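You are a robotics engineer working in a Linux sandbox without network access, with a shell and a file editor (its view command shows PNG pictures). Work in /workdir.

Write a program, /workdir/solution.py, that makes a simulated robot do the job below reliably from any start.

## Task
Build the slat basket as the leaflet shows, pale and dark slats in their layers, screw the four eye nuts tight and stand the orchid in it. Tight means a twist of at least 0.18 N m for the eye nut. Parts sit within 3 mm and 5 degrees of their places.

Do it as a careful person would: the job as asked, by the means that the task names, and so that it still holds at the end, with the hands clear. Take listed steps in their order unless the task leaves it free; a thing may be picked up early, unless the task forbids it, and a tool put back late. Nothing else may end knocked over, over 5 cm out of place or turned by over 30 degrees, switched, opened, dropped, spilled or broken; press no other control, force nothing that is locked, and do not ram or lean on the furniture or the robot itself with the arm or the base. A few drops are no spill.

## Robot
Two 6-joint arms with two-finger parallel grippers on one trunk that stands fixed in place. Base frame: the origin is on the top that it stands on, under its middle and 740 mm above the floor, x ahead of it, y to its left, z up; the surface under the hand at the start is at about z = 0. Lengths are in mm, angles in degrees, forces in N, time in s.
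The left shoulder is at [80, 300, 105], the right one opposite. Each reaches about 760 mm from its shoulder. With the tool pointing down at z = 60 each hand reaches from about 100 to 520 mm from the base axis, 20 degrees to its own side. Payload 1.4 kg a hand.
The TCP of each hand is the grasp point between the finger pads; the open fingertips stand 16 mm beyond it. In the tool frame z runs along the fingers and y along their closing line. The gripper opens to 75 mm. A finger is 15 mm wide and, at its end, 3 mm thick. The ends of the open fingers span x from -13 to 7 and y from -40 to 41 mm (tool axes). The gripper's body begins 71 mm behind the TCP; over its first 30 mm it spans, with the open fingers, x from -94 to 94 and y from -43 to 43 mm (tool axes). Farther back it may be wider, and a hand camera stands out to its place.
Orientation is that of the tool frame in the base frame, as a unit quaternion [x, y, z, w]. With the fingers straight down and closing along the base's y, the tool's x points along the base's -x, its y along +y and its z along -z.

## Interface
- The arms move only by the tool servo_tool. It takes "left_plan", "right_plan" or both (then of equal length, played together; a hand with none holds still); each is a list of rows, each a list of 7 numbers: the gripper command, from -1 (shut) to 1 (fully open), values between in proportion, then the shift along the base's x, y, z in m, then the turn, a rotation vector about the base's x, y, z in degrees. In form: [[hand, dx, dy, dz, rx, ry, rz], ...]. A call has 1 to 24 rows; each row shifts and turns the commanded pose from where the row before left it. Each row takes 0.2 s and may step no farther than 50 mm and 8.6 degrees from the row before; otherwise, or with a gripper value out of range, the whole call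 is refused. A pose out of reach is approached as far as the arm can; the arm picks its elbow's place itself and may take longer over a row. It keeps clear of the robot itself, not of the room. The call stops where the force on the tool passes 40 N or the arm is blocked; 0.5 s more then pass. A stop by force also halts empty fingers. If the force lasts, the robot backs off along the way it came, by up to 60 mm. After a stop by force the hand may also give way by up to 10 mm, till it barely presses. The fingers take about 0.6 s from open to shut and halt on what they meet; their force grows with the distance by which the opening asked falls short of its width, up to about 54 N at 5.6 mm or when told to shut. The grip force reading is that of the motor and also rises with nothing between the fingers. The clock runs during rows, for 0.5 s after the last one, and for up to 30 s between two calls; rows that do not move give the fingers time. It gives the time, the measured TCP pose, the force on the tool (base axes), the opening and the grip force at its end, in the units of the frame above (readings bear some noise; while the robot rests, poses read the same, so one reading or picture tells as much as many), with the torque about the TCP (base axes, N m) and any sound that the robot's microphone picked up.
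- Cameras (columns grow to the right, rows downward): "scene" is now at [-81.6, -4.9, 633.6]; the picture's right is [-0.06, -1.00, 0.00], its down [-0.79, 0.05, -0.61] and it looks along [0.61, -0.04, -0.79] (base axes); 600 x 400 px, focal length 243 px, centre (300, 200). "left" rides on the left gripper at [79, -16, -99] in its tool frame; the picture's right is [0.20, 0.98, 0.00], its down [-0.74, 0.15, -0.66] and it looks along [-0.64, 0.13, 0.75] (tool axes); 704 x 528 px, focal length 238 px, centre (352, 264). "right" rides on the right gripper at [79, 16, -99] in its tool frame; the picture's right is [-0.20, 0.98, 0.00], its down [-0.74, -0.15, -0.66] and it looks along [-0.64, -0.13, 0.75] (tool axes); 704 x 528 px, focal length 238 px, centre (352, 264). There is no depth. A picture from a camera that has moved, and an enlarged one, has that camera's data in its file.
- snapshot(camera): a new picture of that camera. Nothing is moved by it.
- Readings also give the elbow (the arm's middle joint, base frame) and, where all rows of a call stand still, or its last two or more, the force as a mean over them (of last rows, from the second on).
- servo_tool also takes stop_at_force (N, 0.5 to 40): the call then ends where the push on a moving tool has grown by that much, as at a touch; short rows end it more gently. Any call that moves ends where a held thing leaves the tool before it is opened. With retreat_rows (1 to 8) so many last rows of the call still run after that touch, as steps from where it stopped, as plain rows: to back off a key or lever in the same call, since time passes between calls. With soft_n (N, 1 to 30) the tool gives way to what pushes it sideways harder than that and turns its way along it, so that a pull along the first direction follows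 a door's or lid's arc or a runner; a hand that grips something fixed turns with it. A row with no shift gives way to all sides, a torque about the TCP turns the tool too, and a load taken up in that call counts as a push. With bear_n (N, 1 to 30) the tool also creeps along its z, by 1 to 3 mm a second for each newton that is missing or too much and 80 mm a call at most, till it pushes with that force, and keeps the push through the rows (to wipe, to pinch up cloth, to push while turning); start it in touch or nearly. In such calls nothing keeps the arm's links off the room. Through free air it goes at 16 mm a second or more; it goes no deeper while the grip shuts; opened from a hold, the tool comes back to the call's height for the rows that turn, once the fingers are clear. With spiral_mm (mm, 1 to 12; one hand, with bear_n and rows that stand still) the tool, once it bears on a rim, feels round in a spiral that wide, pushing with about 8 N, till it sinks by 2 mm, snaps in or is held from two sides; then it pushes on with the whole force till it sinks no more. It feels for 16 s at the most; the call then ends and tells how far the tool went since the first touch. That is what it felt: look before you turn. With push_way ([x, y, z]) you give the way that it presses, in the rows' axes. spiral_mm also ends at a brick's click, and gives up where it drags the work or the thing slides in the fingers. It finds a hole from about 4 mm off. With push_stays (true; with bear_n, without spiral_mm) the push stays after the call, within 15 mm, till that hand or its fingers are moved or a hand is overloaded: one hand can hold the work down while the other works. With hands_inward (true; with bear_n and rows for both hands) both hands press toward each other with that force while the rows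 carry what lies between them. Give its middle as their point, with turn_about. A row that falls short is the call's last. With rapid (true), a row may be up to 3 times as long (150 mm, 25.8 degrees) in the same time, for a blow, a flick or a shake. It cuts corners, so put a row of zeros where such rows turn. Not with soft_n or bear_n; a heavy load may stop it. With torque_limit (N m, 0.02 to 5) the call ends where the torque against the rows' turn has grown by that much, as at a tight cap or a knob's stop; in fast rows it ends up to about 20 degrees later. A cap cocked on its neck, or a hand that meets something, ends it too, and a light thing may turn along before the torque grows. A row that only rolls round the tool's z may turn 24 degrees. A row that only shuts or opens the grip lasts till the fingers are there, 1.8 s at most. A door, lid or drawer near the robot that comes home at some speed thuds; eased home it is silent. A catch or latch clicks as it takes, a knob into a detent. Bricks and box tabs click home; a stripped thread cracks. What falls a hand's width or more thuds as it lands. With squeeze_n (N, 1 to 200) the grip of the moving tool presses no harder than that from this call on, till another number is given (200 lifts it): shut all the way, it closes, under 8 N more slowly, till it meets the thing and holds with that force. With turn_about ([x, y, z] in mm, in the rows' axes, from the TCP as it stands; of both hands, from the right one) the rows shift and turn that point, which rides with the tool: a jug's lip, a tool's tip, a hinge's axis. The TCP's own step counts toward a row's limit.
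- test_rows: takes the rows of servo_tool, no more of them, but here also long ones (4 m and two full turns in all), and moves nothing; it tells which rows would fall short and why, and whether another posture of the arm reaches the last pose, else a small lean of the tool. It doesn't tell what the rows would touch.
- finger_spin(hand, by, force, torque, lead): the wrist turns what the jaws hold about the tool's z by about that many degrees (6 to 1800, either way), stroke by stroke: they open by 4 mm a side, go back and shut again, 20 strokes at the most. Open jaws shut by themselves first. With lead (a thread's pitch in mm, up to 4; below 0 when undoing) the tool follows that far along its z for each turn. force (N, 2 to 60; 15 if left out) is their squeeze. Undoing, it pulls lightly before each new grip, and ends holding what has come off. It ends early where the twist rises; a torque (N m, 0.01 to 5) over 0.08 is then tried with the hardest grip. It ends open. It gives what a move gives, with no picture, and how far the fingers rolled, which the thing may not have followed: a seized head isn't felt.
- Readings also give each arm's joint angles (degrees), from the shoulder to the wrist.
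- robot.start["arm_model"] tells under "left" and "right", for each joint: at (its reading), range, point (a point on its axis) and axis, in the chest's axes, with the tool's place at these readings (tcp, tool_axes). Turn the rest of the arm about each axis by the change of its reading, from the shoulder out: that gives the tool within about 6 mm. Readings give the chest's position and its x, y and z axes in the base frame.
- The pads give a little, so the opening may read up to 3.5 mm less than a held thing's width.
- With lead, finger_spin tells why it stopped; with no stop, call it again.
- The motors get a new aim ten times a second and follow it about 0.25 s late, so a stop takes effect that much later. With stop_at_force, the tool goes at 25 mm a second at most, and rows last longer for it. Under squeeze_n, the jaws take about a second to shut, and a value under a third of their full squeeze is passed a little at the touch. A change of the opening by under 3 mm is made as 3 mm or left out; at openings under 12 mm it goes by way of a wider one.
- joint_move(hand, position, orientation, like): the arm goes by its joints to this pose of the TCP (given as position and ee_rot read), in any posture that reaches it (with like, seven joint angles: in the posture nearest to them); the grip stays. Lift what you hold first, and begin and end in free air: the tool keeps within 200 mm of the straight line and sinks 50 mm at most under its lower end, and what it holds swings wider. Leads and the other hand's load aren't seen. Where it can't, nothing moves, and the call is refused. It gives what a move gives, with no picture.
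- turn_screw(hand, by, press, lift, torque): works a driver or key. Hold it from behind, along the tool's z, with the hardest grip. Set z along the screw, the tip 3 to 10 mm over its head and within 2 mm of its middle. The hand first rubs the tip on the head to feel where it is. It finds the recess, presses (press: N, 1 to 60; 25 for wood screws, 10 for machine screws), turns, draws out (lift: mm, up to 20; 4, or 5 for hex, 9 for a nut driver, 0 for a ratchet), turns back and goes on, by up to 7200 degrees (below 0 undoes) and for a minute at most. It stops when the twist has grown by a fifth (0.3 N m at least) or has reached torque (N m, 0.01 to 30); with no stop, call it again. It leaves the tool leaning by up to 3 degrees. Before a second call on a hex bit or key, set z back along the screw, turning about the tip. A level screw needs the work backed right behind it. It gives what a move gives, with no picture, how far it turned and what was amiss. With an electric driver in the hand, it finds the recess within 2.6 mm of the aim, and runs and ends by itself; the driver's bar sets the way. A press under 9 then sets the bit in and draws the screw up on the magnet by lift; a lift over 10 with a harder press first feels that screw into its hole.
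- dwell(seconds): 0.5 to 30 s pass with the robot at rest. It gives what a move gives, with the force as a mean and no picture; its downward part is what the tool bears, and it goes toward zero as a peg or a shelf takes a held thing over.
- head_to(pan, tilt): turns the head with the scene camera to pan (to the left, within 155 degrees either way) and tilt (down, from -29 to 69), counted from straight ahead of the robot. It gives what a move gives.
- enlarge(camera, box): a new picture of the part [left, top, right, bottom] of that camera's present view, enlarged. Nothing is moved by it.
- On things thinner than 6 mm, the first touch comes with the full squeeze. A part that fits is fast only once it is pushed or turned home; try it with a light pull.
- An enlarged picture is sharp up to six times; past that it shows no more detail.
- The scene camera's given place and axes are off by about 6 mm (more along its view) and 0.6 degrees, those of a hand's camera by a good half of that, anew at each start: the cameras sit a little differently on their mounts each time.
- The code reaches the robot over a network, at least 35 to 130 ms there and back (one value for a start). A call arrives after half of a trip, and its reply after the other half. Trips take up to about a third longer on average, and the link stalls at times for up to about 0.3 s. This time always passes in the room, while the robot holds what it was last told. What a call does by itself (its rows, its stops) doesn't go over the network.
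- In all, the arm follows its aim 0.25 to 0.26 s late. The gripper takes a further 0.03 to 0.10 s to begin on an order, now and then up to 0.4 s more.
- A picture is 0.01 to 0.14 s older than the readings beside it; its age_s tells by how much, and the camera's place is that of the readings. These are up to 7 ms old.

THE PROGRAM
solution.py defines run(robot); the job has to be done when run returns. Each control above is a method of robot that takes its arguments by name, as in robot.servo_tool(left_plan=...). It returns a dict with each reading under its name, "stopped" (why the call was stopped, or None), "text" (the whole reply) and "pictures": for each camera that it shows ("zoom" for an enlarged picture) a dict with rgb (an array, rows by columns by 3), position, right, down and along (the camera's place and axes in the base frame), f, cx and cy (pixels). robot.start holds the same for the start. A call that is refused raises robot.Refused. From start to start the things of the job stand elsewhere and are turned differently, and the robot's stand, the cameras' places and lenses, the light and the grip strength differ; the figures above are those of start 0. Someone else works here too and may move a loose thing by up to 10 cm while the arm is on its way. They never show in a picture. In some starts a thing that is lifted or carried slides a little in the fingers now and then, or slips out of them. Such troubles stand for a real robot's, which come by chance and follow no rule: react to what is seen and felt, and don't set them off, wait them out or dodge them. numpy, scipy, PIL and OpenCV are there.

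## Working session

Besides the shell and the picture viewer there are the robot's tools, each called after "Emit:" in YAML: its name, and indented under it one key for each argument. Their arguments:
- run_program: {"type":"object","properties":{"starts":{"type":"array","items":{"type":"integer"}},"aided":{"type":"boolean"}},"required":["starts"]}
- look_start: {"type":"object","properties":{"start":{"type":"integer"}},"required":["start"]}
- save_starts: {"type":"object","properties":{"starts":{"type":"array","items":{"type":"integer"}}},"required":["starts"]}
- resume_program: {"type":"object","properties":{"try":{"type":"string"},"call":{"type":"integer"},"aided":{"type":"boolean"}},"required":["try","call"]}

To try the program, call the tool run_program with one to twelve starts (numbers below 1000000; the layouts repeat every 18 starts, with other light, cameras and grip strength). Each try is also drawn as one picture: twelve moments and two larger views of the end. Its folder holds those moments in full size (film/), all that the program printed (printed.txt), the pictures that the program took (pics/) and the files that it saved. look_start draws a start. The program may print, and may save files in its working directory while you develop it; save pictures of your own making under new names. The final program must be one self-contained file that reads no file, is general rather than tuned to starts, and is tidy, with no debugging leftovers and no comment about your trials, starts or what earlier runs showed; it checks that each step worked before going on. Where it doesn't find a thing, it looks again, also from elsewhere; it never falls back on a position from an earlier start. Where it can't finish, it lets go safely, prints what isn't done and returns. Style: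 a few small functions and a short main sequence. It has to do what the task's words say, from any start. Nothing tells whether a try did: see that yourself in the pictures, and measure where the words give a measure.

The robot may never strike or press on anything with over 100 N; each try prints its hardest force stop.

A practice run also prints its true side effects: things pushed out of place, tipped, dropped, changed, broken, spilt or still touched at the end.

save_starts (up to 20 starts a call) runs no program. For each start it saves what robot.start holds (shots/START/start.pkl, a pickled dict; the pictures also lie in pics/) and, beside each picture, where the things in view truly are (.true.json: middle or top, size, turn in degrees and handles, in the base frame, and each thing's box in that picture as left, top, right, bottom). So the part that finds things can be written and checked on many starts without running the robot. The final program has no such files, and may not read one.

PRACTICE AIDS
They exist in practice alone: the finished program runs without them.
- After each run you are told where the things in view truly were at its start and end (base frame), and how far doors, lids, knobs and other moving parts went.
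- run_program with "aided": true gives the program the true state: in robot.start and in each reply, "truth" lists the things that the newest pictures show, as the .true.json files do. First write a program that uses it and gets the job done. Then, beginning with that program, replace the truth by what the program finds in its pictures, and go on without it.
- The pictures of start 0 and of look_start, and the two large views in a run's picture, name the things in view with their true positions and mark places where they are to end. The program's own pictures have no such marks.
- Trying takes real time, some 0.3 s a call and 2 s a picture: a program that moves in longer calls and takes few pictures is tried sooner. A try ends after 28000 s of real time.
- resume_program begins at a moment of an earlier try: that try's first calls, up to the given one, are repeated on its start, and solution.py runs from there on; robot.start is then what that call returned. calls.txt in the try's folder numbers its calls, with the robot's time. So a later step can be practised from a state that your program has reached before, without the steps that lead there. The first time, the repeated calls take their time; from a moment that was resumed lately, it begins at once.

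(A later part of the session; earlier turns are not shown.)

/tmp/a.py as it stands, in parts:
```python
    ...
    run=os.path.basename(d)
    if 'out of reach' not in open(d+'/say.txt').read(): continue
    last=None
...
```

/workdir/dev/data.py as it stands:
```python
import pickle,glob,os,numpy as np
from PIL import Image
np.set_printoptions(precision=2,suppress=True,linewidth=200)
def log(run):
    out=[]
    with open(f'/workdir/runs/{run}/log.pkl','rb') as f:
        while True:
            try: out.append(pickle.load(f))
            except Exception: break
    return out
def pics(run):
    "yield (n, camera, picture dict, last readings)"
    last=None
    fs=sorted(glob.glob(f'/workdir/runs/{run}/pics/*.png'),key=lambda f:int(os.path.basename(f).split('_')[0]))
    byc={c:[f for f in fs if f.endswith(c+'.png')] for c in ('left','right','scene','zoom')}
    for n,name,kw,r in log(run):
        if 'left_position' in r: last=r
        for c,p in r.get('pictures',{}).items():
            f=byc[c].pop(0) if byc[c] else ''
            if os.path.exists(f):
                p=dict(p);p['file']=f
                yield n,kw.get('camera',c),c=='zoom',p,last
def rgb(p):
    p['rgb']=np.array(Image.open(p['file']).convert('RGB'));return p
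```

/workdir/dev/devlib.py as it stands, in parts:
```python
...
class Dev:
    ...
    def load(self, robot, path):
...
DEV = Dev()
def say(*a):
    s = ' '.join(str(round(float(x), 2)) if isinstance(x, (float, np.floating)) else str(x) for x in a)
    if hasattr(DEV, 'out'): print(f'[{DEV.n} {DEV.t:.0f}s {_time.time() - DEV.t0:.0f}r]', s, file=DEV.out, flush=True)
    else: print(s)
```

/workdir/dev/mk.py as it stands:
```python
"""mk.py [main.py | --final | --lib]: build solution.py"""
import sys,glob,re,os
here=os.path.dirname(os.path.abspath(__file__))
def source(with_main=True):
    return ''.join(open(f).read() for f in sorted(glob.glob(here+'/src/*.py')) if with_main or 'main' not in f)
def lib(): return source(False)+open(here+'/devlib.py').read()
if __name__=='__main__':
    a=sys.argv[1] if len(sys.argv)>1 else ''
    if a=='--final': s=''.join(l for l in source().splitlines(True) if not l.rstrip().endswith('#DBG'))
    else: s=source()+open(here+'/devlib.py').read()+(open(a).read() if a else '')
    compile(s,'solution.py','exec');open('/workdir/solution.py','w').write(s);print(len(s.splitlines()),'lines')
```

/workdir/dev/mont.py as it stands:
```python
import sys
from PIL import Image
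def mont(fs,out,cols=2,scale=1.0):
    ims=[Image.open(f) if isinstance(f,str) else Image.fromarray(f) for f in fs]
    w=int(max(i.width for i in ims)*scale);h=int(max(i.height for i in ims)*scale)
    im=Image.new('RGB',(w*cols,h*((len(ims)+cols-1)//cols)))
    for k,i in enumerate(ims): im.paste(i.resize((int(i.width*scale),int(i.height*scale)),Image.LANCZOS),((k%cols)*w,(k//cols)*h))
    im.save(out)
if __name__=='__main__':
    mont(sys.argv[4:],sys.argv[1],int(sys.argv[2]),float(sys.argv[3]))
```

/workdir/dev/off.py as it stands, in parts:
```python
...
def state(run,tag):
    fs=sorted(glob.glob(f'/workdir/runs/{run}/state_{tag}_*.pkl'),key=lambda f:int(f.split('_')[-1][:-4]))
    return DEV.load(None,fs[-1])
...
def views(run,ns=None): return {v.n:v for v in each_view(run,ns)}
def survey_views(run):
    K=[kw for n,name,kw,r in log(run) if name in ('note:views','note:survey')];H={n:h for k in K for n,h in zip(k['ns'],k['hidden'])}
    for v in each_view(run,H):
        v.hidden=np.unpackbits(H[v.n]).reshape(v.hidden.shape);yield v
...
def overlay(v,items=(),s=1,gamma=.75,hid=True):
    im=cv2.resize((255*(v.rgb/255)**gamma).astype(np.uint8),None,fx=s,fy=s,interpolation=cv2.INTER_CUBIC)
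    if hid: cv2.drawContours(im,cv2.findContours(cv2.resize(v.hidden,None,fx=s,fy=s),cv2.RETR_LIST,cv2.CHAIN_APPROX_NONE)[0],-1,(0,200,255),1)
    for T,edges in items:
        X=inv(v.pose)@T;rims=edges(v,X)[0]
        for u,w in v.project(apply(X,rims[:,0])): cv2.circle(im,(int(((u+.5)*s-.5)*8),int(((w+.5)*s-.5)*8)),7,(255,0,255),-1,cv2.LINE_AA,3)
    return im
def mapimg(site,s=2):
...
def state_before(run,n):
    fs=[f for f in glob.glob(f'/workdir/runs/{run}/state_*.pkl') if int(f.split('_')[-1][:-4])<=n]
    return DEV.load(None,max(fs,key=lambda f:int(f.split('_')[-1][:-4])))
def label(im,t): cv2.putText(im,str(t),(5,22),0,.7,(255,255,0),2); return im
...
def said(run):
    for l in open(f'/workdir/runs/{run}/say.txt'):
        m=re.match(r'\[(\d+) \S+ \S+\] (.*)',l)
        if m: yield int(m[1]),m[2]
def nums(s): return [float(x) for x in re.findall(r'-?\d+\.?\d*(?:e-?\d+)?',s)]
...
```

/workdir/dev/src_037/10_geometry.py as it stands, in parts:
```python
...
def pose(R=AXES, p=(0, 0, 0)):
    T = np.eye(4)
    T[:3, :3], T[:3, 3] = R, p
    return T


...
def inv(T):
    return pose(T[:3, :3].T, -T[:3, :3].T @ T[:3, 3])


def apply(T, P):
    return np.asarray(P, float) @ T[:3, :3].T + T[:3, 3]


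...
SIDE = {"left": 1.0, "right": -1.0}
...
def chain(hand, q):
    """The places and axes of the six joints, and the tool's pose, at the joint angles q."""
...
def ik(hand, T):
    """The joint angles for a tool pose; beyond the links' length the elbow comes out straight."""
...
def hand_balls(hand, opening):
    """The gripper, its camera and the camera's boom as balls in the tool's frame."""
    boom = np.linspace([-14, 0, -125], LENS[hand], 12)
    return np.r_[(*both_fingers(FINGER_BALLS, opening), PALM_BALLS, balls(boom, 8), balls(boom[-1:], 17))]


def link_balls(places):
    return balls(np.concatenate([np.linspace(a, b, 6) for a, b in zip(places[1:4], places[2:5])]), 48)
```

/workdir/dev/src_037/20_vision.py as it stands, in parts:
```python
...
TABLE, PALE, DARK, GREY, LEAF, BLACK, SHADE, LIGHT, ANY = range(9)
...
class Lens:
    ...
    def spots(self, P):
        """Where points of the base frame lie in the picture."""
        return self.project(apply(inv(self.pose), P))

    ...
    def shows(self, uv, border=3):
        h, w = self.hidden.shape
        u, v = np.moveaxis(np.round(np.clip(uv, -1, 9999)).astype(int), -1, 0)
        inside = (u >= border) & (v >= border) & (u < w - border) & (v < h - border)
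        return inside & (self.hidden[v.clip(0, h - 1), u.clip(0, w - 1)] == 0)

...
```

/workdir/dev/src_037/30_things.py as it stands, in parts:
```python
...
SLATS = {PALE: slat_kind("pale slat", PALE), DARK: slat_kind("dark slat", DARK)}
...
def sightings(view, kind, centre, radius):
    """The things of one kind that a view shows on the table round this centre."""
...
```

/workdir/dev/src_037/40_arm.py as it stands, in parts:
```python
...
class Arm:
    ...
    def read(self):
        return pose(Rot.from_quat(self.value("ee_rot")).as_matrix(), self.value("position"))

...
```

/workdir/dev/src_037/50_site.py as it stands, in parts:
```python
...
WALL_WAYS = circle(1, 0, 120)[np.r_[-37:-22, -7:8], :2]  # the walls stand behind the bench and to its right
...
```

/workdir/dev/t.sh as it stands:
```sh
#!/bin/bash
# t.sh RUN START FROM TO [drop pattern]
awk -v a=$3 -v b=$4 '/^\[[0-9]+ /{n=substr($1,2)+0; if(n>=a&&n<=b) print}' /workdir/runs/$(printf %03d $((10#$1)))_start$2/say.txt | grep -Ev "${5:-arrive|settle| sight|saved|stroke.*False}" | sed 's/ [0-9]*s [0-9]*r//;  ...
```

```bash
cd /workdir/dev; sed -i "s/if 'out of reach' not in open/if not os.path.exists(d+'\/say.txt') or 'out of reach' not in open/" /tmp/a.py; python3 /tmp/a.py | sort -k5,5 -s
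```

```text
36 51 428 l body 3 6 [ 37 -43 157  25 105  22] [246. 193.  42.] cam -7 lens [119. 202.  65.] oq0 -50
36 66 362 l body 10 11 [ 25 -44 146  68 118  71] [183. 286.  61.] cam -7 lens [115. 189. 111.] oq0 -50
36 66 421 l body 10 11 [ 29 -43 147  68 118  75] [180. 281.  59.] cam -5 lens [113. 183. 109.] oq0 -51
36 66 552 l body 1 2 [ 17 -43 145  65 111  62] [185. 285.  61.] cam -9 lens [120. 192. 122.] oq0 -51
36 67 208 l body 16 19 [ 69 -48 147  70 127  75] [162. 222.  75.] cam -9 lens [ 41. 188. 105.] oq0 -50
37 59 334 r body 4 6 [ 80  12 117  36 125  68] [184.  31.  25.] cam 117 lens [58. 29. 57.] oq0 -50
37 59 335 r body 7 9 [ 81   9 112  46 126  70] [174.  28.  62.] cam 114 lens [49. 26. 93.] oq0 -50
37 59 337 r body 1 2 [ 81   9 112  45 125  69] [176.  28.  61.] cam 114 lens [51. 26. 93.] oq0 -50
37 59 338 r body 2 9 [ 81   9 112  46 125  69] [175.  26.  60.] cam 113 lens [50. 24. 92.] oq0 -50
37 59 402 r body 4 6 [ 80  12 117  36 125  67] [184.  30.  26.] cam 116 lens [59. 28. 58.] oq0 -49
37 59 403 r body 8 9 [ 81   8 112  46 125  69] [176.  28.  65.] cam 113 lens [51. 25. 97.] oq0 -49
37 59 463 r body 10 11 [ 81   7 113  45 126  70] [174.  24.  65.] cam 112 lens [49. 22. 95.] oq0 -50
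37 59 526 r body 16 17 [ 81   8 114  44 126  69] [177.  23.  57.] cam 112 lens [52. 22. 87.] oq0 -51
37 59 862 l body 16 22 [  4 -41 137  77  69 -75] [176. 272.  95.] cam 31 lens [137. 378. 157.] oq0 -49
37 71 892 r body 16 24 [ 89   6  98  73  87 -56] [ 91. -15. 124.] cam 130 lens [151. -78. 219.] oq0 -50
37 71 960 r body 7 9 [ 91  -7 118  53 102  46] [ 57. -25.  92.] cam 73 lens [-28. -92. 162.] oq0 -50
37 71 1020 r body 9 15 [ 89  -7 114  50  86 -13] [ 60.  -8. 111.] cam 86 lens [  69. -121.  174.] oq0 -50
37 71 1087 r body 22 24 [ 91  -4 109  59  86 -65] [ 80.   3. 122.] cam 159 lens [155. -67. 202.] oq0 -50
37 71 1150 r body 1 8 [ 89  -2 117  58  72 -74] [ 57. -22.  75.] cam 152 lens [155. -70. 144.] oq0 -50
36 52 334 r j4 2 7 [ 39  19  72  90  84 -54] [ 321. -113.  169.] cam 117 lens [ 316. -200.  265.] oq0 -50
36 52 335 r j4 1 8 [ 38  18  73  89  83 -54] [ 322. -114.  167.] cam 120 lens [ 317. -204.  260.] oq0 -50
36 62 1101 r j4 10 24 [ 17  59  21  92  59 -71] [ 521. -110.  100.] cam 151 lens [ 508. -231.  145.] oq0 -49
36 62 1104 r j4 8 24 [ 16  60  19  93  58 -71] [ 521. -110.  104.] cam 147 lens [ 508. -231.  147.] oq0 -49
36 66 1357 r j4 20 23 [  0  21  69  90  56 -83] [ 412. -246.  176.] cam 176 lens [ 387. -365.  217.] oq0 -50
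36 66 1428 r j4 18 23 [  1  21  70  89  64 -82] [ 412. -261.  165.] cam 176 lens [ 386. -374.  222.] oq0 -51
37 56 118 r j4 5 7 [-46 -12  95  88  91  -1] [ 192. -445.  210.] cam 40 lens [ 139. -365.  296.] oq0 0
37 56 510 r j4 18 24 [52 -9 85 88 89 -1] [ 196. -123.  239.] cam 53 lens [ 122. -197.  315.] oq0 -50
37 56 547 r j4 6 9 [-13 -16 100  87  91  -1] [ 231. -344.  201.] cam 33 lens [ 144. -307.  288.] oq0 -50
37 56 548 r j4 4 6 [-44 -15  95  88  91  -2] [ 195. -433.  219.] cam 40 lens [ 133. -354.  301.] oq0 -50
37 56 729 r j4 6 7 [-44 -16 101  88  91  -2] [ 182. -421.  195.] cam 29 lens [ 127. -348.  287.] oq0 -50
37 56 730 r j4 2 3 [-51 -15  94  88  91  -2] [ 179. -450.  223.] cam 41 lens [ 127. -363.  303.] oq0 -50
37 56 1077 r j4 6 7 [-97 -15 101  88  90  -2] [  35. -471.  196.] cam 30 lens [  60. -383.  287.] oq0 -50
37 57 336 r j4 2 7 [  8  30  59  90  52 -80] [ 438. -177.  166.] cam 176 lens [ 426. -302.  198.] oq0 -50
37 57 337 r j4 2 8 [  7  29  59  90  51 -81] [ 438. -178.  172.] cam 176 lens [ 425. -304.  202.] oq0 -50
```

```bash
cd /workdir/dev; cat > /tmp/b.py <<'E'
import sys; sys.path.insert(0,'/workdir/dev'); from off import *
import pickle
S=[s for s in pickle.load(open('/tmp/stops.pkl','rb')) if s[3]=='body' and s[2]=='right']
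def pts(h,q):
    pl,_,T=chain(h,q); b=hand_balls(h,36); return np.r_[np.c_[apply(T,b[:,:3]),b[:,3]],link_balls(pl)[6:]],np.r_[b[:,:3],np.full((12,3),999)]
for x0 in (-80,-60,-40,-20,0):
    o=[]
    for s in S:
        P,b=pts(s[2],s[4]); d=np.hypot(P[:,0]-x0,P[:,1])-P[:,3]; o.append(round(d.min()))
    print(x0,o)
for s in S:
    P,b=pts(s[2],s[4]); d=np.hypot(P[:,0]+40,P[:,1])-P[:,3]; print(s[0],s[1],P[d.argmin()].round(),b[d.argmin()].round())
# passing poses
best=[]
for d in sorted(glob.glob('/workdir/runs/03[67]_*')):
    run=os.path.basename(d); m=(999,)
    for n,name,kw,r in log(run):
        if name=='servo_tool' and 'out of reach' not in r['text']:
            for h in SIDE:
                if h+'_plan' in kw and np.hypot(*r[h+'_position'][:2])<260:
                    q=ik(h,pose(Rot.from_quat(r[h+'_ee_rot']).as_matrix(),r[h+'_position'])); P,b=pts(h,q); dd=np.hypot(P[:,0]+40,P[:,1])-P[:,3]
                    m=min(m,(round(dd.min()),run,n,h,P[dd.argmin()].round().tolist()))
    best.append(m)
for m in sorted(best)[:8]: print(m)
E
python3 /tmp/b.py
```

```text
-80 [124, 115, 116, 115, 124, 116, 114, 116, 75, 85, 89, 67, 73]
-60 [105, 95, 97, 95, 105, 97, 94, 97, 55, 67, 69, 48, 53]
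-40 [86, 76, 77, 76, 86, 77, 74, 77, 35, 49, 50, 30, 34]
-20 [67, 57, 58, 57, 66, 58, 55, 58, 15, 32, 31, 12, 15]
0 [48, 39, 40, 38, 48, 40, 37, 39, -5, 17, 11, -3, -4]
037_start59 334 [58. 29. 57. 17.] [  79.   16. -101.]
037_start59 335 [49. 26. 93. 17.] [  79.   16. -101.]
037_start59 337 [51. 26. 93. 17.] [  79.   16. -101.]
037_start59 338 [50. 24. 92. 17.] [  79.   16. -101.]
037_start59 402 [59. 28. 58. 17.] [  79.   16. -101.]
037_start59 403 [51. 25. 97. 17.] [  79.   16. -101.]
037_start59 463 [49. 22. 95. 17.] [  79.   16. -101.]
037_start59 526 [52. 22. 87. 17.] [  79.   16. -101.]
037_start71 892 [  4.   1. 209.   9.] [-86.  35. -79.]
037_start71 960 [ 10. -29. 180.   9.] [  6.  35. -93.]
037_start71 1020 [ 17.  14. 224.   9.] [-73.  35. -93.]
037_start71 1087 [ -6. -18. 206.   9.] [-86.  35. -79.]
037_start71 1150 [  0. -16. 177.   9.] [-86.   7. -79.]
(37, '037_start71', 1149, 'right', [3.0, -17.0, 185.0, 9.0])
(73, '036_start66', 18, 'left', [49.0, 14.0, 361.0, 17.0])
(73, '037_start59', 49, 'right', [45.0, -30.0, 299.0, 17.0])
(74, '036_start67', 18, 'left', [51.0, 6.0, 358.0, 17.0])
(74, '037_start60', 12, 'left', [73.0, 48.0, 413.0, 48.0])
(74, '037_start72', 12, 'left', [82.0, 5.0, 439.0, 48.0])
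(75, '036_start52', 12, 'left', [72.0, 50.0, 413.0, 48.0])
(75, '037_start55', 49, 'right', [66.0, -61.0, 354.0, 48.0])
```

View /workdir/runs/037_start71/film.png

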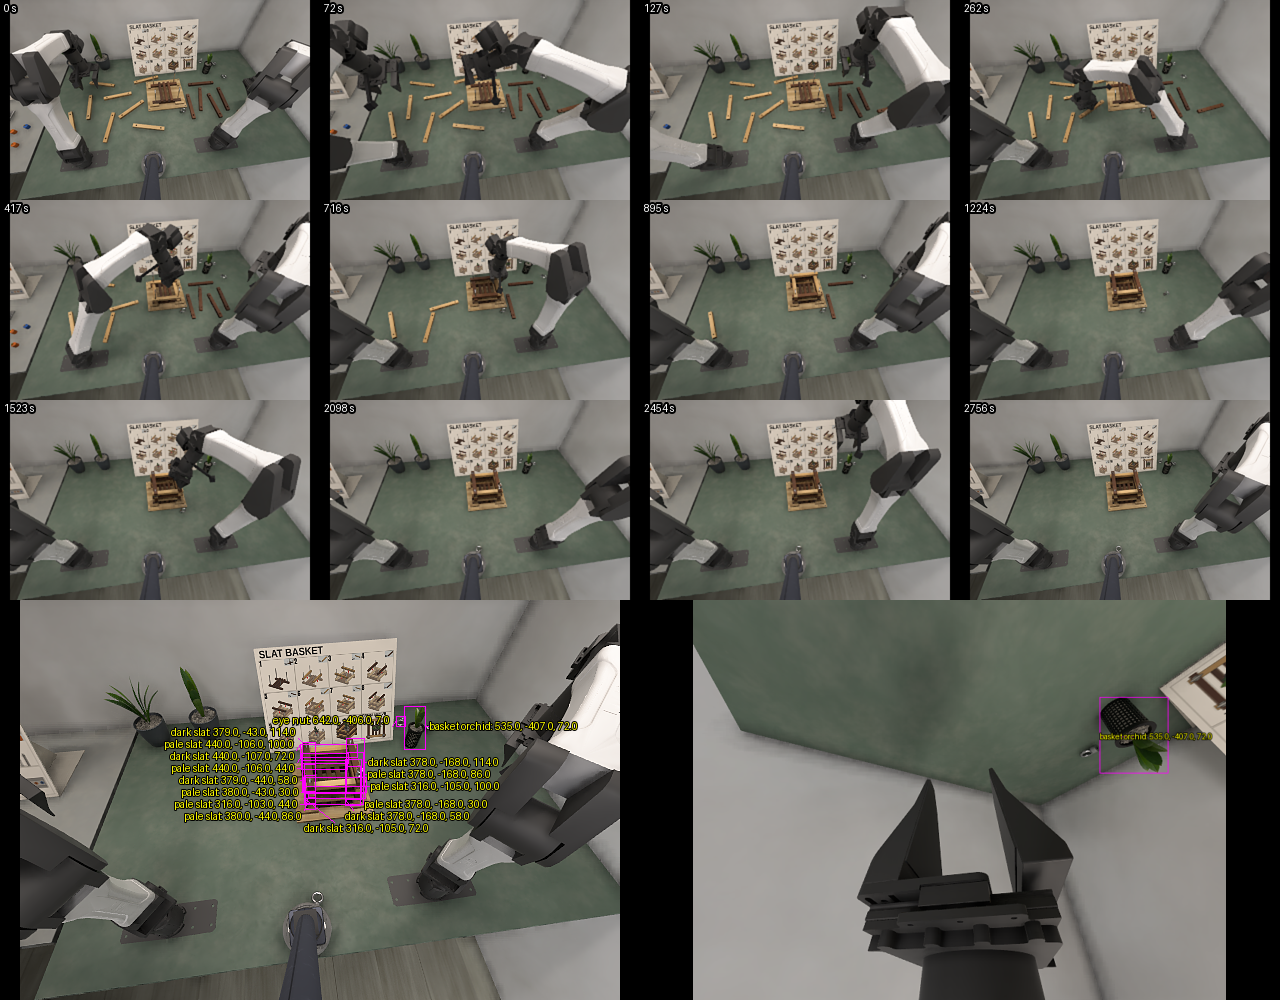

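```bash
cd /workdir/dev; ./t.sh 37 55 890 942 xxx | head -24; echo == 57; ./t.sh 37 57 578 590 xxx; ./t.sh 37 57 1620 1637 xxx; echo == 68;  ./t.sh 37 68 1455 1472 xxx
```

```text
[891] move upright right 0.26 [ 363.72 -309.43] [302.03 -41.91 153.8 ] [-2.57 11.26] 24.0 5.4 True
[895]   seen [('upright', [361.0, -309.0], 0.69), ('eye nut', [398.0, -210.0], 0.59), ('eye nut', [442.0, -226.0], 0.59), ('edgewise', [532.0, -152.0]
[895]  confirm True 0.69 [-2.31  0.1   0.  ] 25.0
[897]   arrive 1.21 [0.08 1.   1.93]
[898]   settle [0.01 0.56 1.86] [-0.2  0.6  0.8]
[899]   settle [-0.16  0.09 -0.72] [ 0.9  1.3 -0.2]
[900]  pick right [-0.16  0.09 -0.72] 5.3
[902]  held 0.1 40 [-0.03 -0.03  0.08 -0.01 -0.03  0.  ]
[905]  held 0.1 40 [-0.32 -0.1   0.31 -0.03  0.03  0.  ]
[906]  sight 0.83 333 [ 0.63  1.25 -0.8   1.05  0.46 -0.04] 0.83 301 [ 0.04  0.03 -0.05  0.01  0.   -0.04]
[907]   arrive 2.87 [-0.88 -0.06  7.79]
[908]   arrive 2.75 [-0.9   0.14  7.4 ]
[909]   arrive 2.46 [-0.75  0.38  6.6 ]
[909] TROUBLE the right arm is held up
[909] saved trouble 909
[913]   arrive 1.33 [-0.17  1.17  1.74]
[914]   settle [-0.93  0.62 13.18] [-0.8  1.4 11.6]
[915]   settle [ 8.6   0.1  12.51] [-4.3 -0.6 13.5]
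[915] TROUBLE the right arm is held up
[915] saved trouble 915
[918]   arrive 1.72 [-1.37  0.73  2.08]
[919]   arrive 1.07 [-0.83  0.13 -1.87]
[920]   settle [ 7.1  -0.31 13.22] [-0.7  0.2  6.4]
[921]   settle [ 7.2  -0.59 12.39] [-3.6  1.1 14.6]
== 57
[578]   seen [('pale slat', [252.0, 263.0], 0.92)]
[578]  confirm True 0.96 [-0.66  2.08  0.02] 6.88
[580]   arrive 1.17 [ 0.69 -0.37  2.48]
[581]   settle [-0.56 -0.35  1.14] [ 0.4 -0.3  0.1]
[581]   settle [-0.56 -0.35  1.14] [ 0.4 -0.3  0.1]
[582]  pick left [-0.56 -0.35  1.14] 16.8
[584]  held 0.95 125 [-0.36 -0.18  2.06 -0.59  0.37  0.33]
[587]   arrive 1.63 [-1.05 -0.68  2.98]
[588]   arrive 1.03 [-0.58 -0.37  2.17]
[589]   settle [ 0.78 -2.64 16.79] [ 0.  -1.   8.9]
[589] TROUBLE the left arm is held up
[589] saved trouble 589
[1620]    step 91.78 88.0 0.37 [-0.4 -1.5  0.3] [-0.16  0.23  0.43] 27.0 None
[1620]  tight 1978.0 0.37
[1622] DONE screw on eye nut 4
[1622] saved 18 1622
[1622] move fallen right 4.08 [ 470.04 -653.08] [241.13 -50.21  22.3 ] [ 4.57 29.98] 40.01 46.5 False
[1626]   seen [('orchid', [470.0, -678.0], 0.78), ('fallen', [476.0, -654.0], 0.74)]
[1626]  confirm True 1.07 [ 5.88 -0.93 -0.47] 22.04
[1626] move fallen right 5.78 [ 475.93 -654.01] [241.13 -50.21  22.3 ] [ 8.57 32.75] 27.55 46.5 False
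[1628]   seen [('orchid', [471.0, -681.0], 0.78)]
[1628] move fallen right 6.22 [ 475.93 -654.01] [241.13 -50.21  22.3 ] [ 8.57 32.75] 27.55 46.5 False
[1630]   seen [('orchid', [470.0, -681.0], 0.76), ('fallen', [469.0, -658.0], 0.76)]
[1630]  confirm True 1.07 [-7.34 -3.85  0.52] 22.57
[1632]   arrive 3.92 [ 3.85 -0.14  2.  ]
[1633]   arrive 0.91 [0.58 0.24 1.9 ]
[1634]   settle [ 4.28 -4.25 25.46] [-1.   1.6  4.8]
[1634] TROUBLE the right arm is held up
[1634] saved trouble 1634
[1634] move fallen right 7.22 [ 468.58 -657.86] [241.13 -50.21  22.3 ] [ 4.57 29.98] 40.0 46.5 False
[1635] RESYNC 29.77 4.63
[1637]   seen []
[1637]  confirm False 1.07 [0. 0. 0.] 22.57
== 68
[1461] move eye nut right 0.75 [ 545.34 -479.04] [ 366.92 -308.76   25.  ] [0.   3.18] 45.0 27.0 False
[1465]   seen [('edgewise', [522.0, -487.0], 0.49)]
[1465] move eye nut right 2.95 [ 545.34 -479.04] [ 366.92 -308.76   25.  ] [0.   1.69] 40.0 27.0 False
[1467]   seen []
[1467] move eye nut right 3.12 [ 545.34 -479.04] [ 366.92 -308.76   25.  ] [0.   3.18] 45.0 27.0 False
[1469]   seen []
[1469]  confirm False 0.73 [0. 0. 0.] 5.3
[1471]   arrive 20.85 [17.67  1.61 31.26]
[1471] TROUBLE the right arm is held up
[1471] saved trouble 1471
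[1471] RESYNC 35.45 6.24
```

```bash
cd /workdir/dev; ./t.sh 37 55 868 891 'arrive|saved|stroke|step' | tail -9; cat > /tmp/a.py <<'E'
import sys; sys.path.insert(0,'/workdir/dev'); from off import *
ims=[]
for run,sel in (('037_start55',[895,902,905]),('037_start68',[1465,1467,1469]),('037_start57',[584,1626,1628])):
    V=views(run,sel); ims+=[label(overlay(V[n],hid=False),n) for n in sorted(V)]
mont(ims,'/workdir/pics/a.png',3,.62)
E
python3 /tmp/a.py
```

```text
[874] move eye nut right 0.79 [ 641.21 -401.9 ] [ 363.72 -309.43   25.  ] [0.   3.18] 45.0 27.0 False
[878]   seen [('eye nut', [639.0, -400.0], 0.73)]
[878]  confirm True 0.74 [-1.93  1.75  0.  ] 5.3
[882]   settle [-1.81 -0.08  0.21] [-1.9  0.3  0.3]
[883]   settle [-0.48 -0.19 -0.23] [-2.1 -0.2 -0.1]
[884]  pick right [-0.48 -0.19 -0.23] 27.1
[889]   settle [-0.64 -1.5  -0.03] [-0.3 -0.2  0.2]
[889]   settle [-0.64 -1.5  -0.03] [-0.3 -0.2  0.2]
[891] move upright right 0.26 [ 363.72 -309.43] [302.03 -41.91 153.8 ] [-2.57 11.26] 24.0 5.4 True
```

View /workdir/pics/a.png

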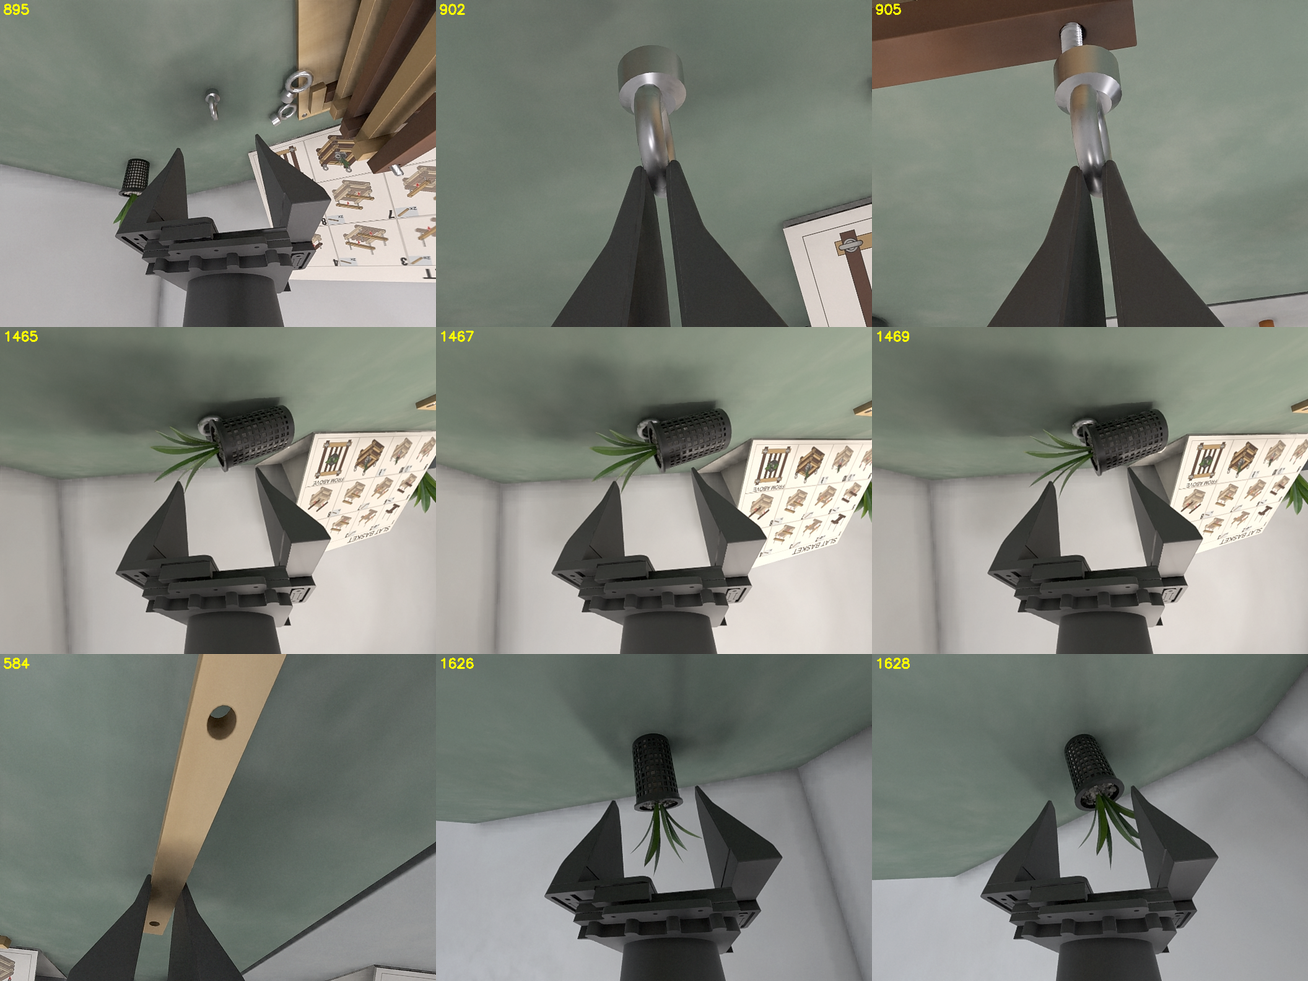

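```bash
cd /workdir/dev; cat >> off.py <<'E'
def truths(run):
    for n,name,kw,r in log(run):
        if r.get('truth'): yield n,r['truth']
def track(run,word,tol=6):
    last=None
    for n,tr in truths(run):
        for t in (tr['things'] if isinstance(tr,dict) else tr):
            if word in t['name']:
                if last is None or np.linalg.norm(np.subtract(t['centre'],last))>tol: print(n,np.round(t['centre']),t.get('turn'),end=' | '); last=t['centre']
    print()
E
cat > /tmp/a.py <<'E'
import sys; sys.path.insert(0,'/workdir/dev'); from off import *
n,tr=list(truths('037_start68'))[200]; print(n,type(tr),str(tr)[:700])
for s in (68,57): track(f'037_start{s}','basket orchid')
E
python3 /tmp/a.py; ./t.sh 37 68 590 640 'arrive|saved|stroke|step|settle|sight|held' | head -30
```

```text
200 <class 'list'> [{'name': 'pale slat', 'centre': [380.0, -168.0, 30.0], 'size': [160.0, 18.0, 14.0], 'yaw': 0.0, 'tilt': 0, 'foot_top_z': [23.0, 37.0]}, {'name': 'pale slat', 'centre': [380.0, -44.0, 30.0], 'size': [160.0, 18.0, 14.0], 'yaw': 0.0, 'tilt': 0, 'foot_top_z': [23.0, 37.0]}, {'name': 'pale slat', 'centre': [316.0, 159.0, 40.0], 'size': [160.0, 18.0, 14.0], 'yaw': -4.0, 'tilt': 0, 'foot_top_z': [32.0, 47.0]}, {'name': 'pale slat', 'centre': [241.0, 231.0, 7.0], 'size': [160.0, 18.0, 14.0], 'yaw': -166.0, 'tilt': 0, 'foot_top_z': [0.0, 14.0]}, {'name': 'dark slat', 'centre': [320.0, -239.0, 7.0], 'size': [160.0, 18.0, 14.0], 'yaw': 7.0, 'tilt': 0, 'foot_top_z': [0.0, 14.0]}, {'name': 'dark slat', 
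0 [ 548. -388.   72.] None | 1463 [ 550. -396.   73.] None | 1464 [ 524. -481.   32.] None | 1470 [ 522. -469.   32.] None | 1471 [ 539. -465.   31.] None | 1472 [ 458. -478.   28.] None | 2029 [ 454. -473.   79.] None | 2030 [ 332. -386.   89.] None | 2031 [ 312. -369.   27.] None | 2043 [ 296. -378.   25.] None | 2044 [ 307. -383.   31.] None | 2045 [ 319. -384.   25.] None | 2046 [ 350. -389.   27.] None | 2047 [ 364. -392.   28.] None | 2064 [ 370. -364.   69.] None | 2065 [ 269. -453.  102.] None | 2066 [ 253. -467.  113.] None | 2067 [ 266. -488.   88.] None | 2069 [ 276. -504.   72.] None | 2083 [ 280. -477.  121.] None | 2085 [ 327. -313.  127.] None | 2086 [ 343. -310.   94.] None | 2088 [ 354. -312.   73.] None | 2101 [ 324. -302.  117.] None | 2103 [ 310. -221.  256.] None | 2104 [ 376. -108.  252.] None | 2107 [ 377. -103.  219.] None | 2108 [ 377. -105.  129.] None | 2110 [ 379. -108.  115.] None | 2113 [ 379. -107.  109.] None | 
0 [ 472. -681.   72.] None | 1632 [ 474. -695.   72.] None | 1634 [ 476. -706.   72.] None | 1636 [ 481. -675.   75.] None | 1638 [ 472. -679.   76.] None | 1639 [ 458. -709.   28.] None | 1641 [ 465. -711.   27.] None | 1712 [ 469. -678.   64.] None | 1713 [ 301. -473.   82.] None | 1714 [ 287. -461.   25.] None | 1783 [ 295. -463.   26.] None | 1786 [ 265. -474.   68.] None | 1787 [ 241. -494.  116.] None | 1788 [ 261. -480.   72.] None | 1789 [ 278. -466.   42.] None | 1790 [ 288. -459.   25.] None | 1861 [ 295. -455.   26.] None | 1863 [ 267. -472.   67.] None | 1864 [ 242. -493.  116.] None | 1865 [ 261. -478.   70.] None | 1866 [ 280. -463.   42.] None | 1868 [ 292. -458.   25.] None | 1938 [ 296. -453.   26.] None | 1941 [ 272. -470.   70.] None | 1942 [ 247. -490.  118.] None | 1943 [ 266. -476.   73.] None | 1944 [ 283. -462.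   44.] None | 1946 [ 293. -456.   25.] None | 
[598] stop right stopped in row 1 (right hand): the force on the tool passed its limit at 40 N (the readings are from after the stop); the commanded p
[599] move dark slat right 0.88 [ 473.7  -316.04] [ 325.18 -102.74   70.8 ] [ 0.64 13.76] 19.99 17.2 True
[602]   seen [('dark slat', [474.0, -316.0], 0.82), ('eye nut', [361.0, -351.0], 0.64), ('eye nut', [543.0, -478.0], 0.52)]
[602]  confirm True 0.95 [ 0.12 -0.4  -0.46] 6.25
[608]  pick right [-0.4  -0.78  0.33] 16.9
[621]  probe [0. 0.] 7.9 [ 2.3 -0.3  3.8] [1.25 0.39 6.91 1.25 0.38 9.04]
[630]  probe [0. 0.] 7.2 [1.3 0.8 4.5] [ 0.63  0.21  6.42 -0.06  0.2   8.13]
[632] stop right stopped in row 10 (right hand): the force on the tool changed by as much as was asked; the commanded pose now lies on the row's line,
[632] TROUBLE the right arm was stopped: stopped in row 10 (right hand): the force on the tool changed by as much as was asked; the commanded pose now
```

```bash
cd /workdir/dev; cat > /tmp/a.py <<'E'
import sys; sys.path.insert(0,'/workdir/dev'); from off import *
print([ (DEV.name(t.kind),t.pose[:2,3].round(),round(t.score,2)) for t in state_before('037_start68',1471).things])
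for d in sorted(glob.glob('/workdir/runs/03[2-7]_*')):
    run=os.path.basename(d)
    if not os.path.exists(d+'/say.txt') or not re.search('left the tool|slipped out',open(d+'/say.txt').read()): continue
    L={n:(kw,r) for n,name,kw,r in log(run) if 'time' in r}; 
    for n,l in said(run):
        if l.startswith('move'): mv=l
        if l.startswith(' pick'): pn=n
        if l.startswith('stop') and 'left the tool' in l or l.startswith('TROUBLE') and 'slipped' in l:
            h=mv.split('[')[0].split()[-2]; a,b=L[pn][1],L[n][1]
            path=sum(np.linalg.norm(np.array(L[k][0].get(h+'_plan',[[0]*7]))[:,1:4],axis=1).sum() for k in range(pn+1,n+1) if k in L)*1000
            print(run,n,mv[5:16],'final' if mv.endswith('True') else 'relay','dt',round(b['time']-a['time'],1),'calls',n-pn,'from',np.round(a[h+'_position']),'at',np.round(b[h+'_position']),'path',round(path))
print('injected slats')
for s in (71,83,55,56,57,59,60,72,80,84,58,68):
    run=f'037_start{s}'; TR=list(truths(run)); site=state(run,'0')
    for n,l in said(run):
        if l.startswith('INJECT drop') and 'slat' in l:
            seen={}
            for m,tr in TR:
                if n<m<n+62:
                    for t in tr:
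                        if 'slat' in t['name'] and t['name'][:4] in l:
                            p=apply(inv(site.jig),t['centre']); odd=t['tilt'] or (t['centre'][2]>8 and min(abs(np.abs(p[:2]).max()-62),9)+np.abs(p[:2]).min()>6)
                            if odd: seen.setdefault((tuple(p.round(-1))),(m,p.round(),t['yaw'],t['tilt'],t['foot_top_z']))
            print(s,n,'built',len(state_before(run,n).built),'tcp',apply(inv(site.jig),vec(l)[0]).round(),list(seen.values())[:2])
E
python3 /tmp/a.py
```

```text
[('eye nut', array([ 545., -479.]), np.float32(0.73)), ('eye nut', array([488.,  32.]), np.float32(0.71)), ('eye nut', array([ 199., -389.]), np.float32(0.65)), ('fallen', array([ 535., -377.]), np.float64(1.08))]
036_start50 497 dark slat r relay dt 7.6 calls 3 from [ 451. -314.   20.] at [ 378. -386.   62.] path 164
036_start50 904 eye nut rig final dt 11.9 calls 3 from [199. -37.  12.] at [ 366. -335.  123.] path 742
036_start50 1628 orchid righ final dt 2.6 calls 1 from [ 549. -381.   66.] at [ 535. -379.   95.] path 61
036_start61 587 eye nut rig relay dt 3.1 calls 1 from [ 532. -111.   11.] at [ 521. -115.   60.] path 60
036_start61 984 eye nut lef final dt 2.2 calls 1 from [233.  24.  32.] at [223.  31.  70.] path 60
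036_start62 417 pale slat l final dt 4.3 calls 3 from [399. 471.  20.] at [466. 355.  91.] path 493
036_start66 624 dark slat r final dt 4.5 calls 3 from [ 287. -312.   20.] at [ 297. -293.   79.] path 425
036_start66 1266 eye nut rig final dt 9.3 calls 3 from [ 346. -390.   13.] at [ 366. -322.   64.] path 214
037_start84 920 eye nut lef relay dt 2.4 calls 1 from [ 158. -156.   26.] at [ 159. -154.   55.] path 60
037_start84 951 eye nut rig relay dt 8.7 calls 2 from [ 357. -352.   14.] at [ 324. -425.   76.] path 186
037_start84 1130 upright rig final dt 6.2 calls 3 from [ 313. -386.   36.] at [ 313. -301.  199.] path 386
injected slats
71 447 built 10 tcp [-87.  80. 181.] [(448, array([  7., -61.,  86.]), -180.0, 0, [79.0, 93.0]), (448, array([  7., -61.,  30.]), 180.0, 0, [23.0, 37.0])]
83 435 built 10 tcp [-66. 134. 171.] [(436, array([ -3., -66.,  30.]), 0.0, 0, [23.0, 37.0]), (436, array([-3., 58., 30.]), 0.0, 0, [23.0, 37.0])]
55 465 built 7 tcp [  19. -176.  140.] [(466, array([ 16., -64.,  58.]), 0.0, 0, [51.0, 65.0]), (466, array([77., -2., 72.]), 90.0, 0, [65.0, 79.0])]
56 689 built 8 tcp [-15. -22. 178.] [(690, array([-11., -68.,  30.]), 0.0, 0, [23.0, 37.0]), (690, array([-8., 55., 30.]), 0.0, 0, [23.0, 37.0])]
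57 222 built 3 tcp [-61.  80. 172.] [(223, array([-123.,  172.,    9.]), 45.0, 90, [0.0, 18.0]), (239, array([ 60., 265.,  41.]), 94.0, 1, [33.0, 49.0])]
59 238 built 4 tcp [  3. -65. 167.] [(239, array([  -8., -153.,    9.]), 14.0, 90, [0.0, 18.0]), (263, array([ -13., -149.,   43.]), 14.0, 90, [33.0, 53.0])]
60 328 built 7 tcp [-53. -24. 191.] [(329, array([  7., -60.,  58.]), 0.0, 0, [51.0, 65.0]), (329, array([ 8., 64., 58.]), 0.0, 0, [51.0, 65.0])]
72 293 built 5 tcp [  8.  70. 168.] [(294, array([  8., -63.,  58.]), 180.0, 0, [51.0, 65.0]), (294, array([  8.,  65., 130.]), 0.0, 45, [119.0, 142.0])]
80 193 built 1 tcp [-90.  64. 182.] [(194, array([ -5., -63.,  30.]), 0.0, 0, [23.0, 37.0]), (194, array([-146.,   78.,    7.]), 72.0, 180, [0.0, 14.0])]
84 168 built 0 tcp [-114.   53.  172.] [(169, array([-158.,   77.,    7.]), 59.0, 180, [0.0, 14.0]), (179, array([-162.,   69.,   42.]), 59.0, 179, [35.0, 50.0])]
58 373 built 7 tcp [-110.   96.  173.] [(374, array([  5., -67.,  58.]), 0.0, 0, [51.0, 65.0]), (374, array([ 6., 58., 58.]), 0.0, 0, [51.0, 65.0])]
68 324 built 7 tcp [ -84. -101.  174.] [(325, array([ -81., -149.,    9.]), -1.0, 90, [0.0, 18.0]), (325, array([-7., 58., 58.]), 0.0, 0, [51.0, 65.0])]
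```

```bash
cd /workdir/dev; W=135 ./t.sh 37 57 222 600 'arrive|saved|stroke|step|settle|sight|held|confirm|seen|walled|probe \[0. 0.\] -?[0-3]\.|down .*|pick.*16\.[89]' | head -48; echo; W=135 ./t.sh 37 83 435 575 'arrive|saved|stroke|step|settle|sight|held|confirm|walled|probe \[0. 0.\] -?[0-3]\.|down .*|pick.*16\.[89]' | head -30
```

```text
[222] INJECT drop pale slat [315.0, -125.5, 172.2] 0.0 None
[222] stop right injected drop
[222] TROUBLE the right arm was stopped: injected drop
[225] move pale slat right 1.64 [252.99 -34.23] [ 314.62 -205.42   42.8 ] [ 0.64 13.76] 20.0 17.2 True
[228] move pale slat right 1.93 [434.04  65.21] [ 314.62 -205.42   42.8 ] [-1.17 13.73] 26.01 17.2 True
[251] DONE lay slat 4
[251] move dark slat right 0.01 [ 281.54 -359.  ] [ 376.85 -267.18   56.8 ] [ 0.64 13.76] 20.01 17.2 True
[275] DONE lay slat 5
[275] move dark slat right 0.05 [ 308.26 -412.14] [ 376.38 -143.18   56.8 ] [ 0.64 13.76] 19.95 17.2 True
[297] DONE lay slat 6
[297] move dark slat right 3.76 [ 307.13 -463.32] [ 438.61 -204.94   70.8 ] [34.69 12.93] 39.95 17.2 True
[305]  pick right [-0.82 -0.99  0.2 ] 16.7
[315]  probe [0. 0.] 8.84 [ 1.8 -0.2  4.1] [-0.82  0.16  8.41 -0.55  0.16  9.01]
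[322]  probe [0. 0.] 8.58 [ 2.7 -0.6  4.4] [0.91 1.12 7.19 0.88 1.11 9.1 ]
[330]  probe [2.2 0. ] 8.11 [ 1.3 -0.3  3.5] [0.07 0.12 6.61 0.26 0.1  8.67]
[336] stop right ['right : row 2 (row 2: joint 4 at its end ; short by 4.0 mm and 1.0 degrees)']
[336] TROUBLE the right arm was stopped: its way is out of reach
[337] stop right ['right : row 2 (row 2: joint 4 at its end ; short by 6.0 mm and 0.0 degrees)']
[402] move dark slat right 3.76 [ 303.22 -462.71] [ 438.61 -204.94   70.8 ] [34.69 12.93] 39.96 17.2 True
[413]  pick right [ 1.01 -0.49 -0.26] 16.7
[424]  probe [0. 0.] 7.41 [1.3 0.1 2.3] [0.16 0.02 7.29 0.25 0.02 7.48]
[492] move dark slat right 3.76 [ 304.63 -463.22] [ 438.61 -204.94   70.8 ] [34.69 12.93] 39.94 17.2 True
[502]  pick right [-0.94  1.29 -2.17] 16.7
[516] DONE lay slat 7
[516] move dark slat right 1.18 [ 303.25 -513.54] [ 314.62 -205.42   70.8 ] [ 0.64 13.76] 19.93 17.2 True
[539] DONE lay slat 8
[539] move pale slat right 0.0 [249.88 -37.74] [ 376.85 -267.18   84.8 ] [ 0.64 13.76] 19.95 17.2 True
[542] move pale slat right 1.25 [268.57 -15.14] [ 376.85 -267.18   84.8 ] [ 0.64 13.76] 20.01 17.2 True
[544] move pale slat right 1.03 [513.61 -29.4 ] [ 376.85 -267.18   84.8 ] [-2.97 13.51] 32.06 17.2 True
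[546] move pale slat right 1.14 [314.72  39.72] [ 376.85 -267.18   84.8 ] [-1.17 13.73] 25.89 17.2 True
[565]  probe [0. 0.] 9.91 [-0.3  0.4  2.6] [ 0.12 -0.17  8.5   0.09  0.24 11.41]
[575] DONE lay slat 9
[575] move pale slat left 1.08 [252.51 260.78] [241.13 -50.21   7.  ] [20.64 13.76] 19.92 17.2 False

[435] INJECT drop pale slat [316.0, 32.6, 170.8] 0.0 None
[435] stop left injected drop
[435] TROUBLE the left arm was stopped: injected drop
[437]   seen [('dark slat', [175.0, -153.0], 0.88)]
[494] move pale slat right 2.52 [303.27 106.94] [ 444.35 -100.54   98.8 ] [34.69 12.93] 39.98 17.2 True
[497]   seen [('pale slat', [304.0, 109.0], 0.81)]
[515]  probe [0. 0.] 10.84 [0.7 0.4 4.1] [-0.72 -0.18 10.   -0.61 -0.2  11.08]
[525] DONE lay slat 11
[525] move pale slat left 0.83 [453.26 336.  ] [ 320.35 -101.08   98.8 ] [-1.17 13.73] 25.99 17.2 True
[530]   seen [('pale slat', [456.0, 337.0], 0.82)]
[551] DONE lay slat 12
[551] move dark slat right 0.28 [ 174.66 -152.92] [ 382.62 -162.81  112.8 ] [20.64 13.76] 20.02 17.2 True
[555]   seen [('dark slat', [173.0, -153.0], 0.7)]
[573] DONE lay slat 13
[573] TROUBLE no dark slat was found
```

```bash
cd /workdir/dev; W=190 ./t.sh 37 57 222 229 'saved'; W=190 ./t.sh 37 57 539 546 'saved'; cat > /tmp/a.py <<'E'
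import sys; sys.path.insert(0,'/workdir/dev'); from off import *
lags=[]
for d in sorted(glob.glob('/workdir/runs/03[4-7]_*')):
    run=os.path.basename(d)
    if run in ('037_start59','037_start60','037_start72','037_start56'): continue
    for n,l in said(run):
        if l.startswith(' probe'): lags.append(nums(l.split(']')[1])[0])
print(np.histogram(lags,np.arange(-4,18))[0])
for tag in ('0','10','trouble'):
    s=state('037_start83',tag); print([(DEV.name(t.kind),t.pose[:2,3].round().tolist(),round(float(t.score),2)) for t in s.things if 'pale' not in t.kind.name])
print((s.walls-WALL_WAYS@[505,-538]).min())
ims=[mapimg(s,1)]
P=np.array([505,-538,7.])
for v in survey_views('037_start83'):
    if v.n>640: break
    if v.shows(v.spots(P[None]))[0] and v.n>570:
        f=[(DEV.name(t.kind),t.pose[:2,3].round().tolist(),round(float(t.score),2)) for t in sightings(v,SLATS[DARK],P[:2],120)]
        print(v.n,f); ims.append(label(overlay(v),v.n))
mont(ims[:6],'/workdir/pics/a.png',3,.62)
E
python3 /tmp/a.py
```

```text
[222] INJECT drop pale slat [315.0, -125.5, 172.2] 0.0 None
[222] stop right injected drop
[222] TROUBLE the right arm was stopped: injected drop
[225]   seen [('pale slat', [316.0, 40.0], 0.7), ('pale slat', [253.0, -34.0], 0.63), ('pale slat', [438.0, 64.0], 0.53)]
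[225] move pale slat right 1.64 [252.99 -34.23] [ 314.62 -205.42   42.8 ] [ 0.64 13.76] 20.0 17.2 True
[228]   seen [('pale slat', [252.0, -32.0], 0.65), ('pale slat', [314.0, 40.0], 0.5)]
[228]  confirm True 0.65 [16.53 20.77  0.86] 7.82
[228] move pale slat right 1.93 [434.04  65.21] [ 314.62 -205.42   42.8 ] [-1.17 13.73] 26.01 17.2 True
[539] DONE lay slat 8
[539] move pale slat right 0.0 [249.88 -37.74] [ 376.85 -267.18   84.8 ] [ 0.64 13.76] 19.95 17.2 True
[542]   seen [('pale slat', [252.0, -32.0], 0.65), ('pale slat', [314.0, 40.0], 0.62)]
[542]  confirm True 0.87 [18.68 22.6  -0.24] 7.73
[542] move pale slat right 1.25 [268.57 -15.14] [ 376.85 -267.18   84.8 ] [ 0.64 13.76] 20.01 17.2 True
[544]   seen [('pale slat', [315.0, 40.0], 0.71)]
[544] move pale slat right 1.03 [513.61 -29.4 ] [ 376.85 -267.18   84.8 ] [-2.97 13.51] 32.06 17.2 True
[546]   seen [('pale slat', [519.0, -31.0], 0.83), ('pale slat', [317.0, 37.0], 0.41)]
[546]  confirm True 0.95 [ 5.5  -1.71 -1.5 ] 6.29
[546] move pale slat right 1.14 [314.72  39.72] [ 376.85 -267.18   84.8 ] [-1.17 13.73] 25.89 17.2 True
[  2   9  68 113  57  19   4   3   1   2   4  11  16  12  12  11  13  22  26   8   0]
[('dark slat', [263.0, -536.0], 0.99), ('dark slat', [387.0, -356.0], 0.98), ('dark slat', [324.0, -283.0], 0.96), ('dark slat', [513.0, -532.0], 0.93), ('dark slat', [304.0, -425.0], 0.89), ('dark slat', [176.0, -150.0], 0.88), ('eye nut', [502.0, -314.0], 0.78), ('eye nut', [620.0, -411.0], 0.72), ('eye nut', [503.0, -33.0], 0.68), ('eye nut', [541.0, -447.0], 0.6), ('orchid', [465.0, -451.0], 0.94)]
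[('dark slat', [513.0, -532.0], 0.93), ('dark slat', [176.0, -150.0], 0.88), ('eye nut', [502.0, -314.0], 0.78), ('eye nut', [312.0, -472.0], 0.77), ('eye nut', [620.0, -411.0], 0.72), ('eye nut', [541.0, -447.0], 0.6), ('orchid', [467.0, -451.0], 0.94)]
[('eye nut', [502.0, -314.0], 0.78), ('eye nut', [312.0, -472.0], 0.77), ('eye nut', [622.0, -411.0], 0.73), ('eye nut', [539.0, -450.0], 0.63), ('fallen', [452.0, -424.0], 1.02)]
202.0000000000001
599 [('dark slat', [510.0, -526.0], 0.34)]
603 []
606 [('dark slat', [510.0, -531.0], 0.55)]
610 [('dark slat', [509.0, -533.0], 0.84)]
619 [('dark slat', [510.0, -534.0], 0.37)]
```

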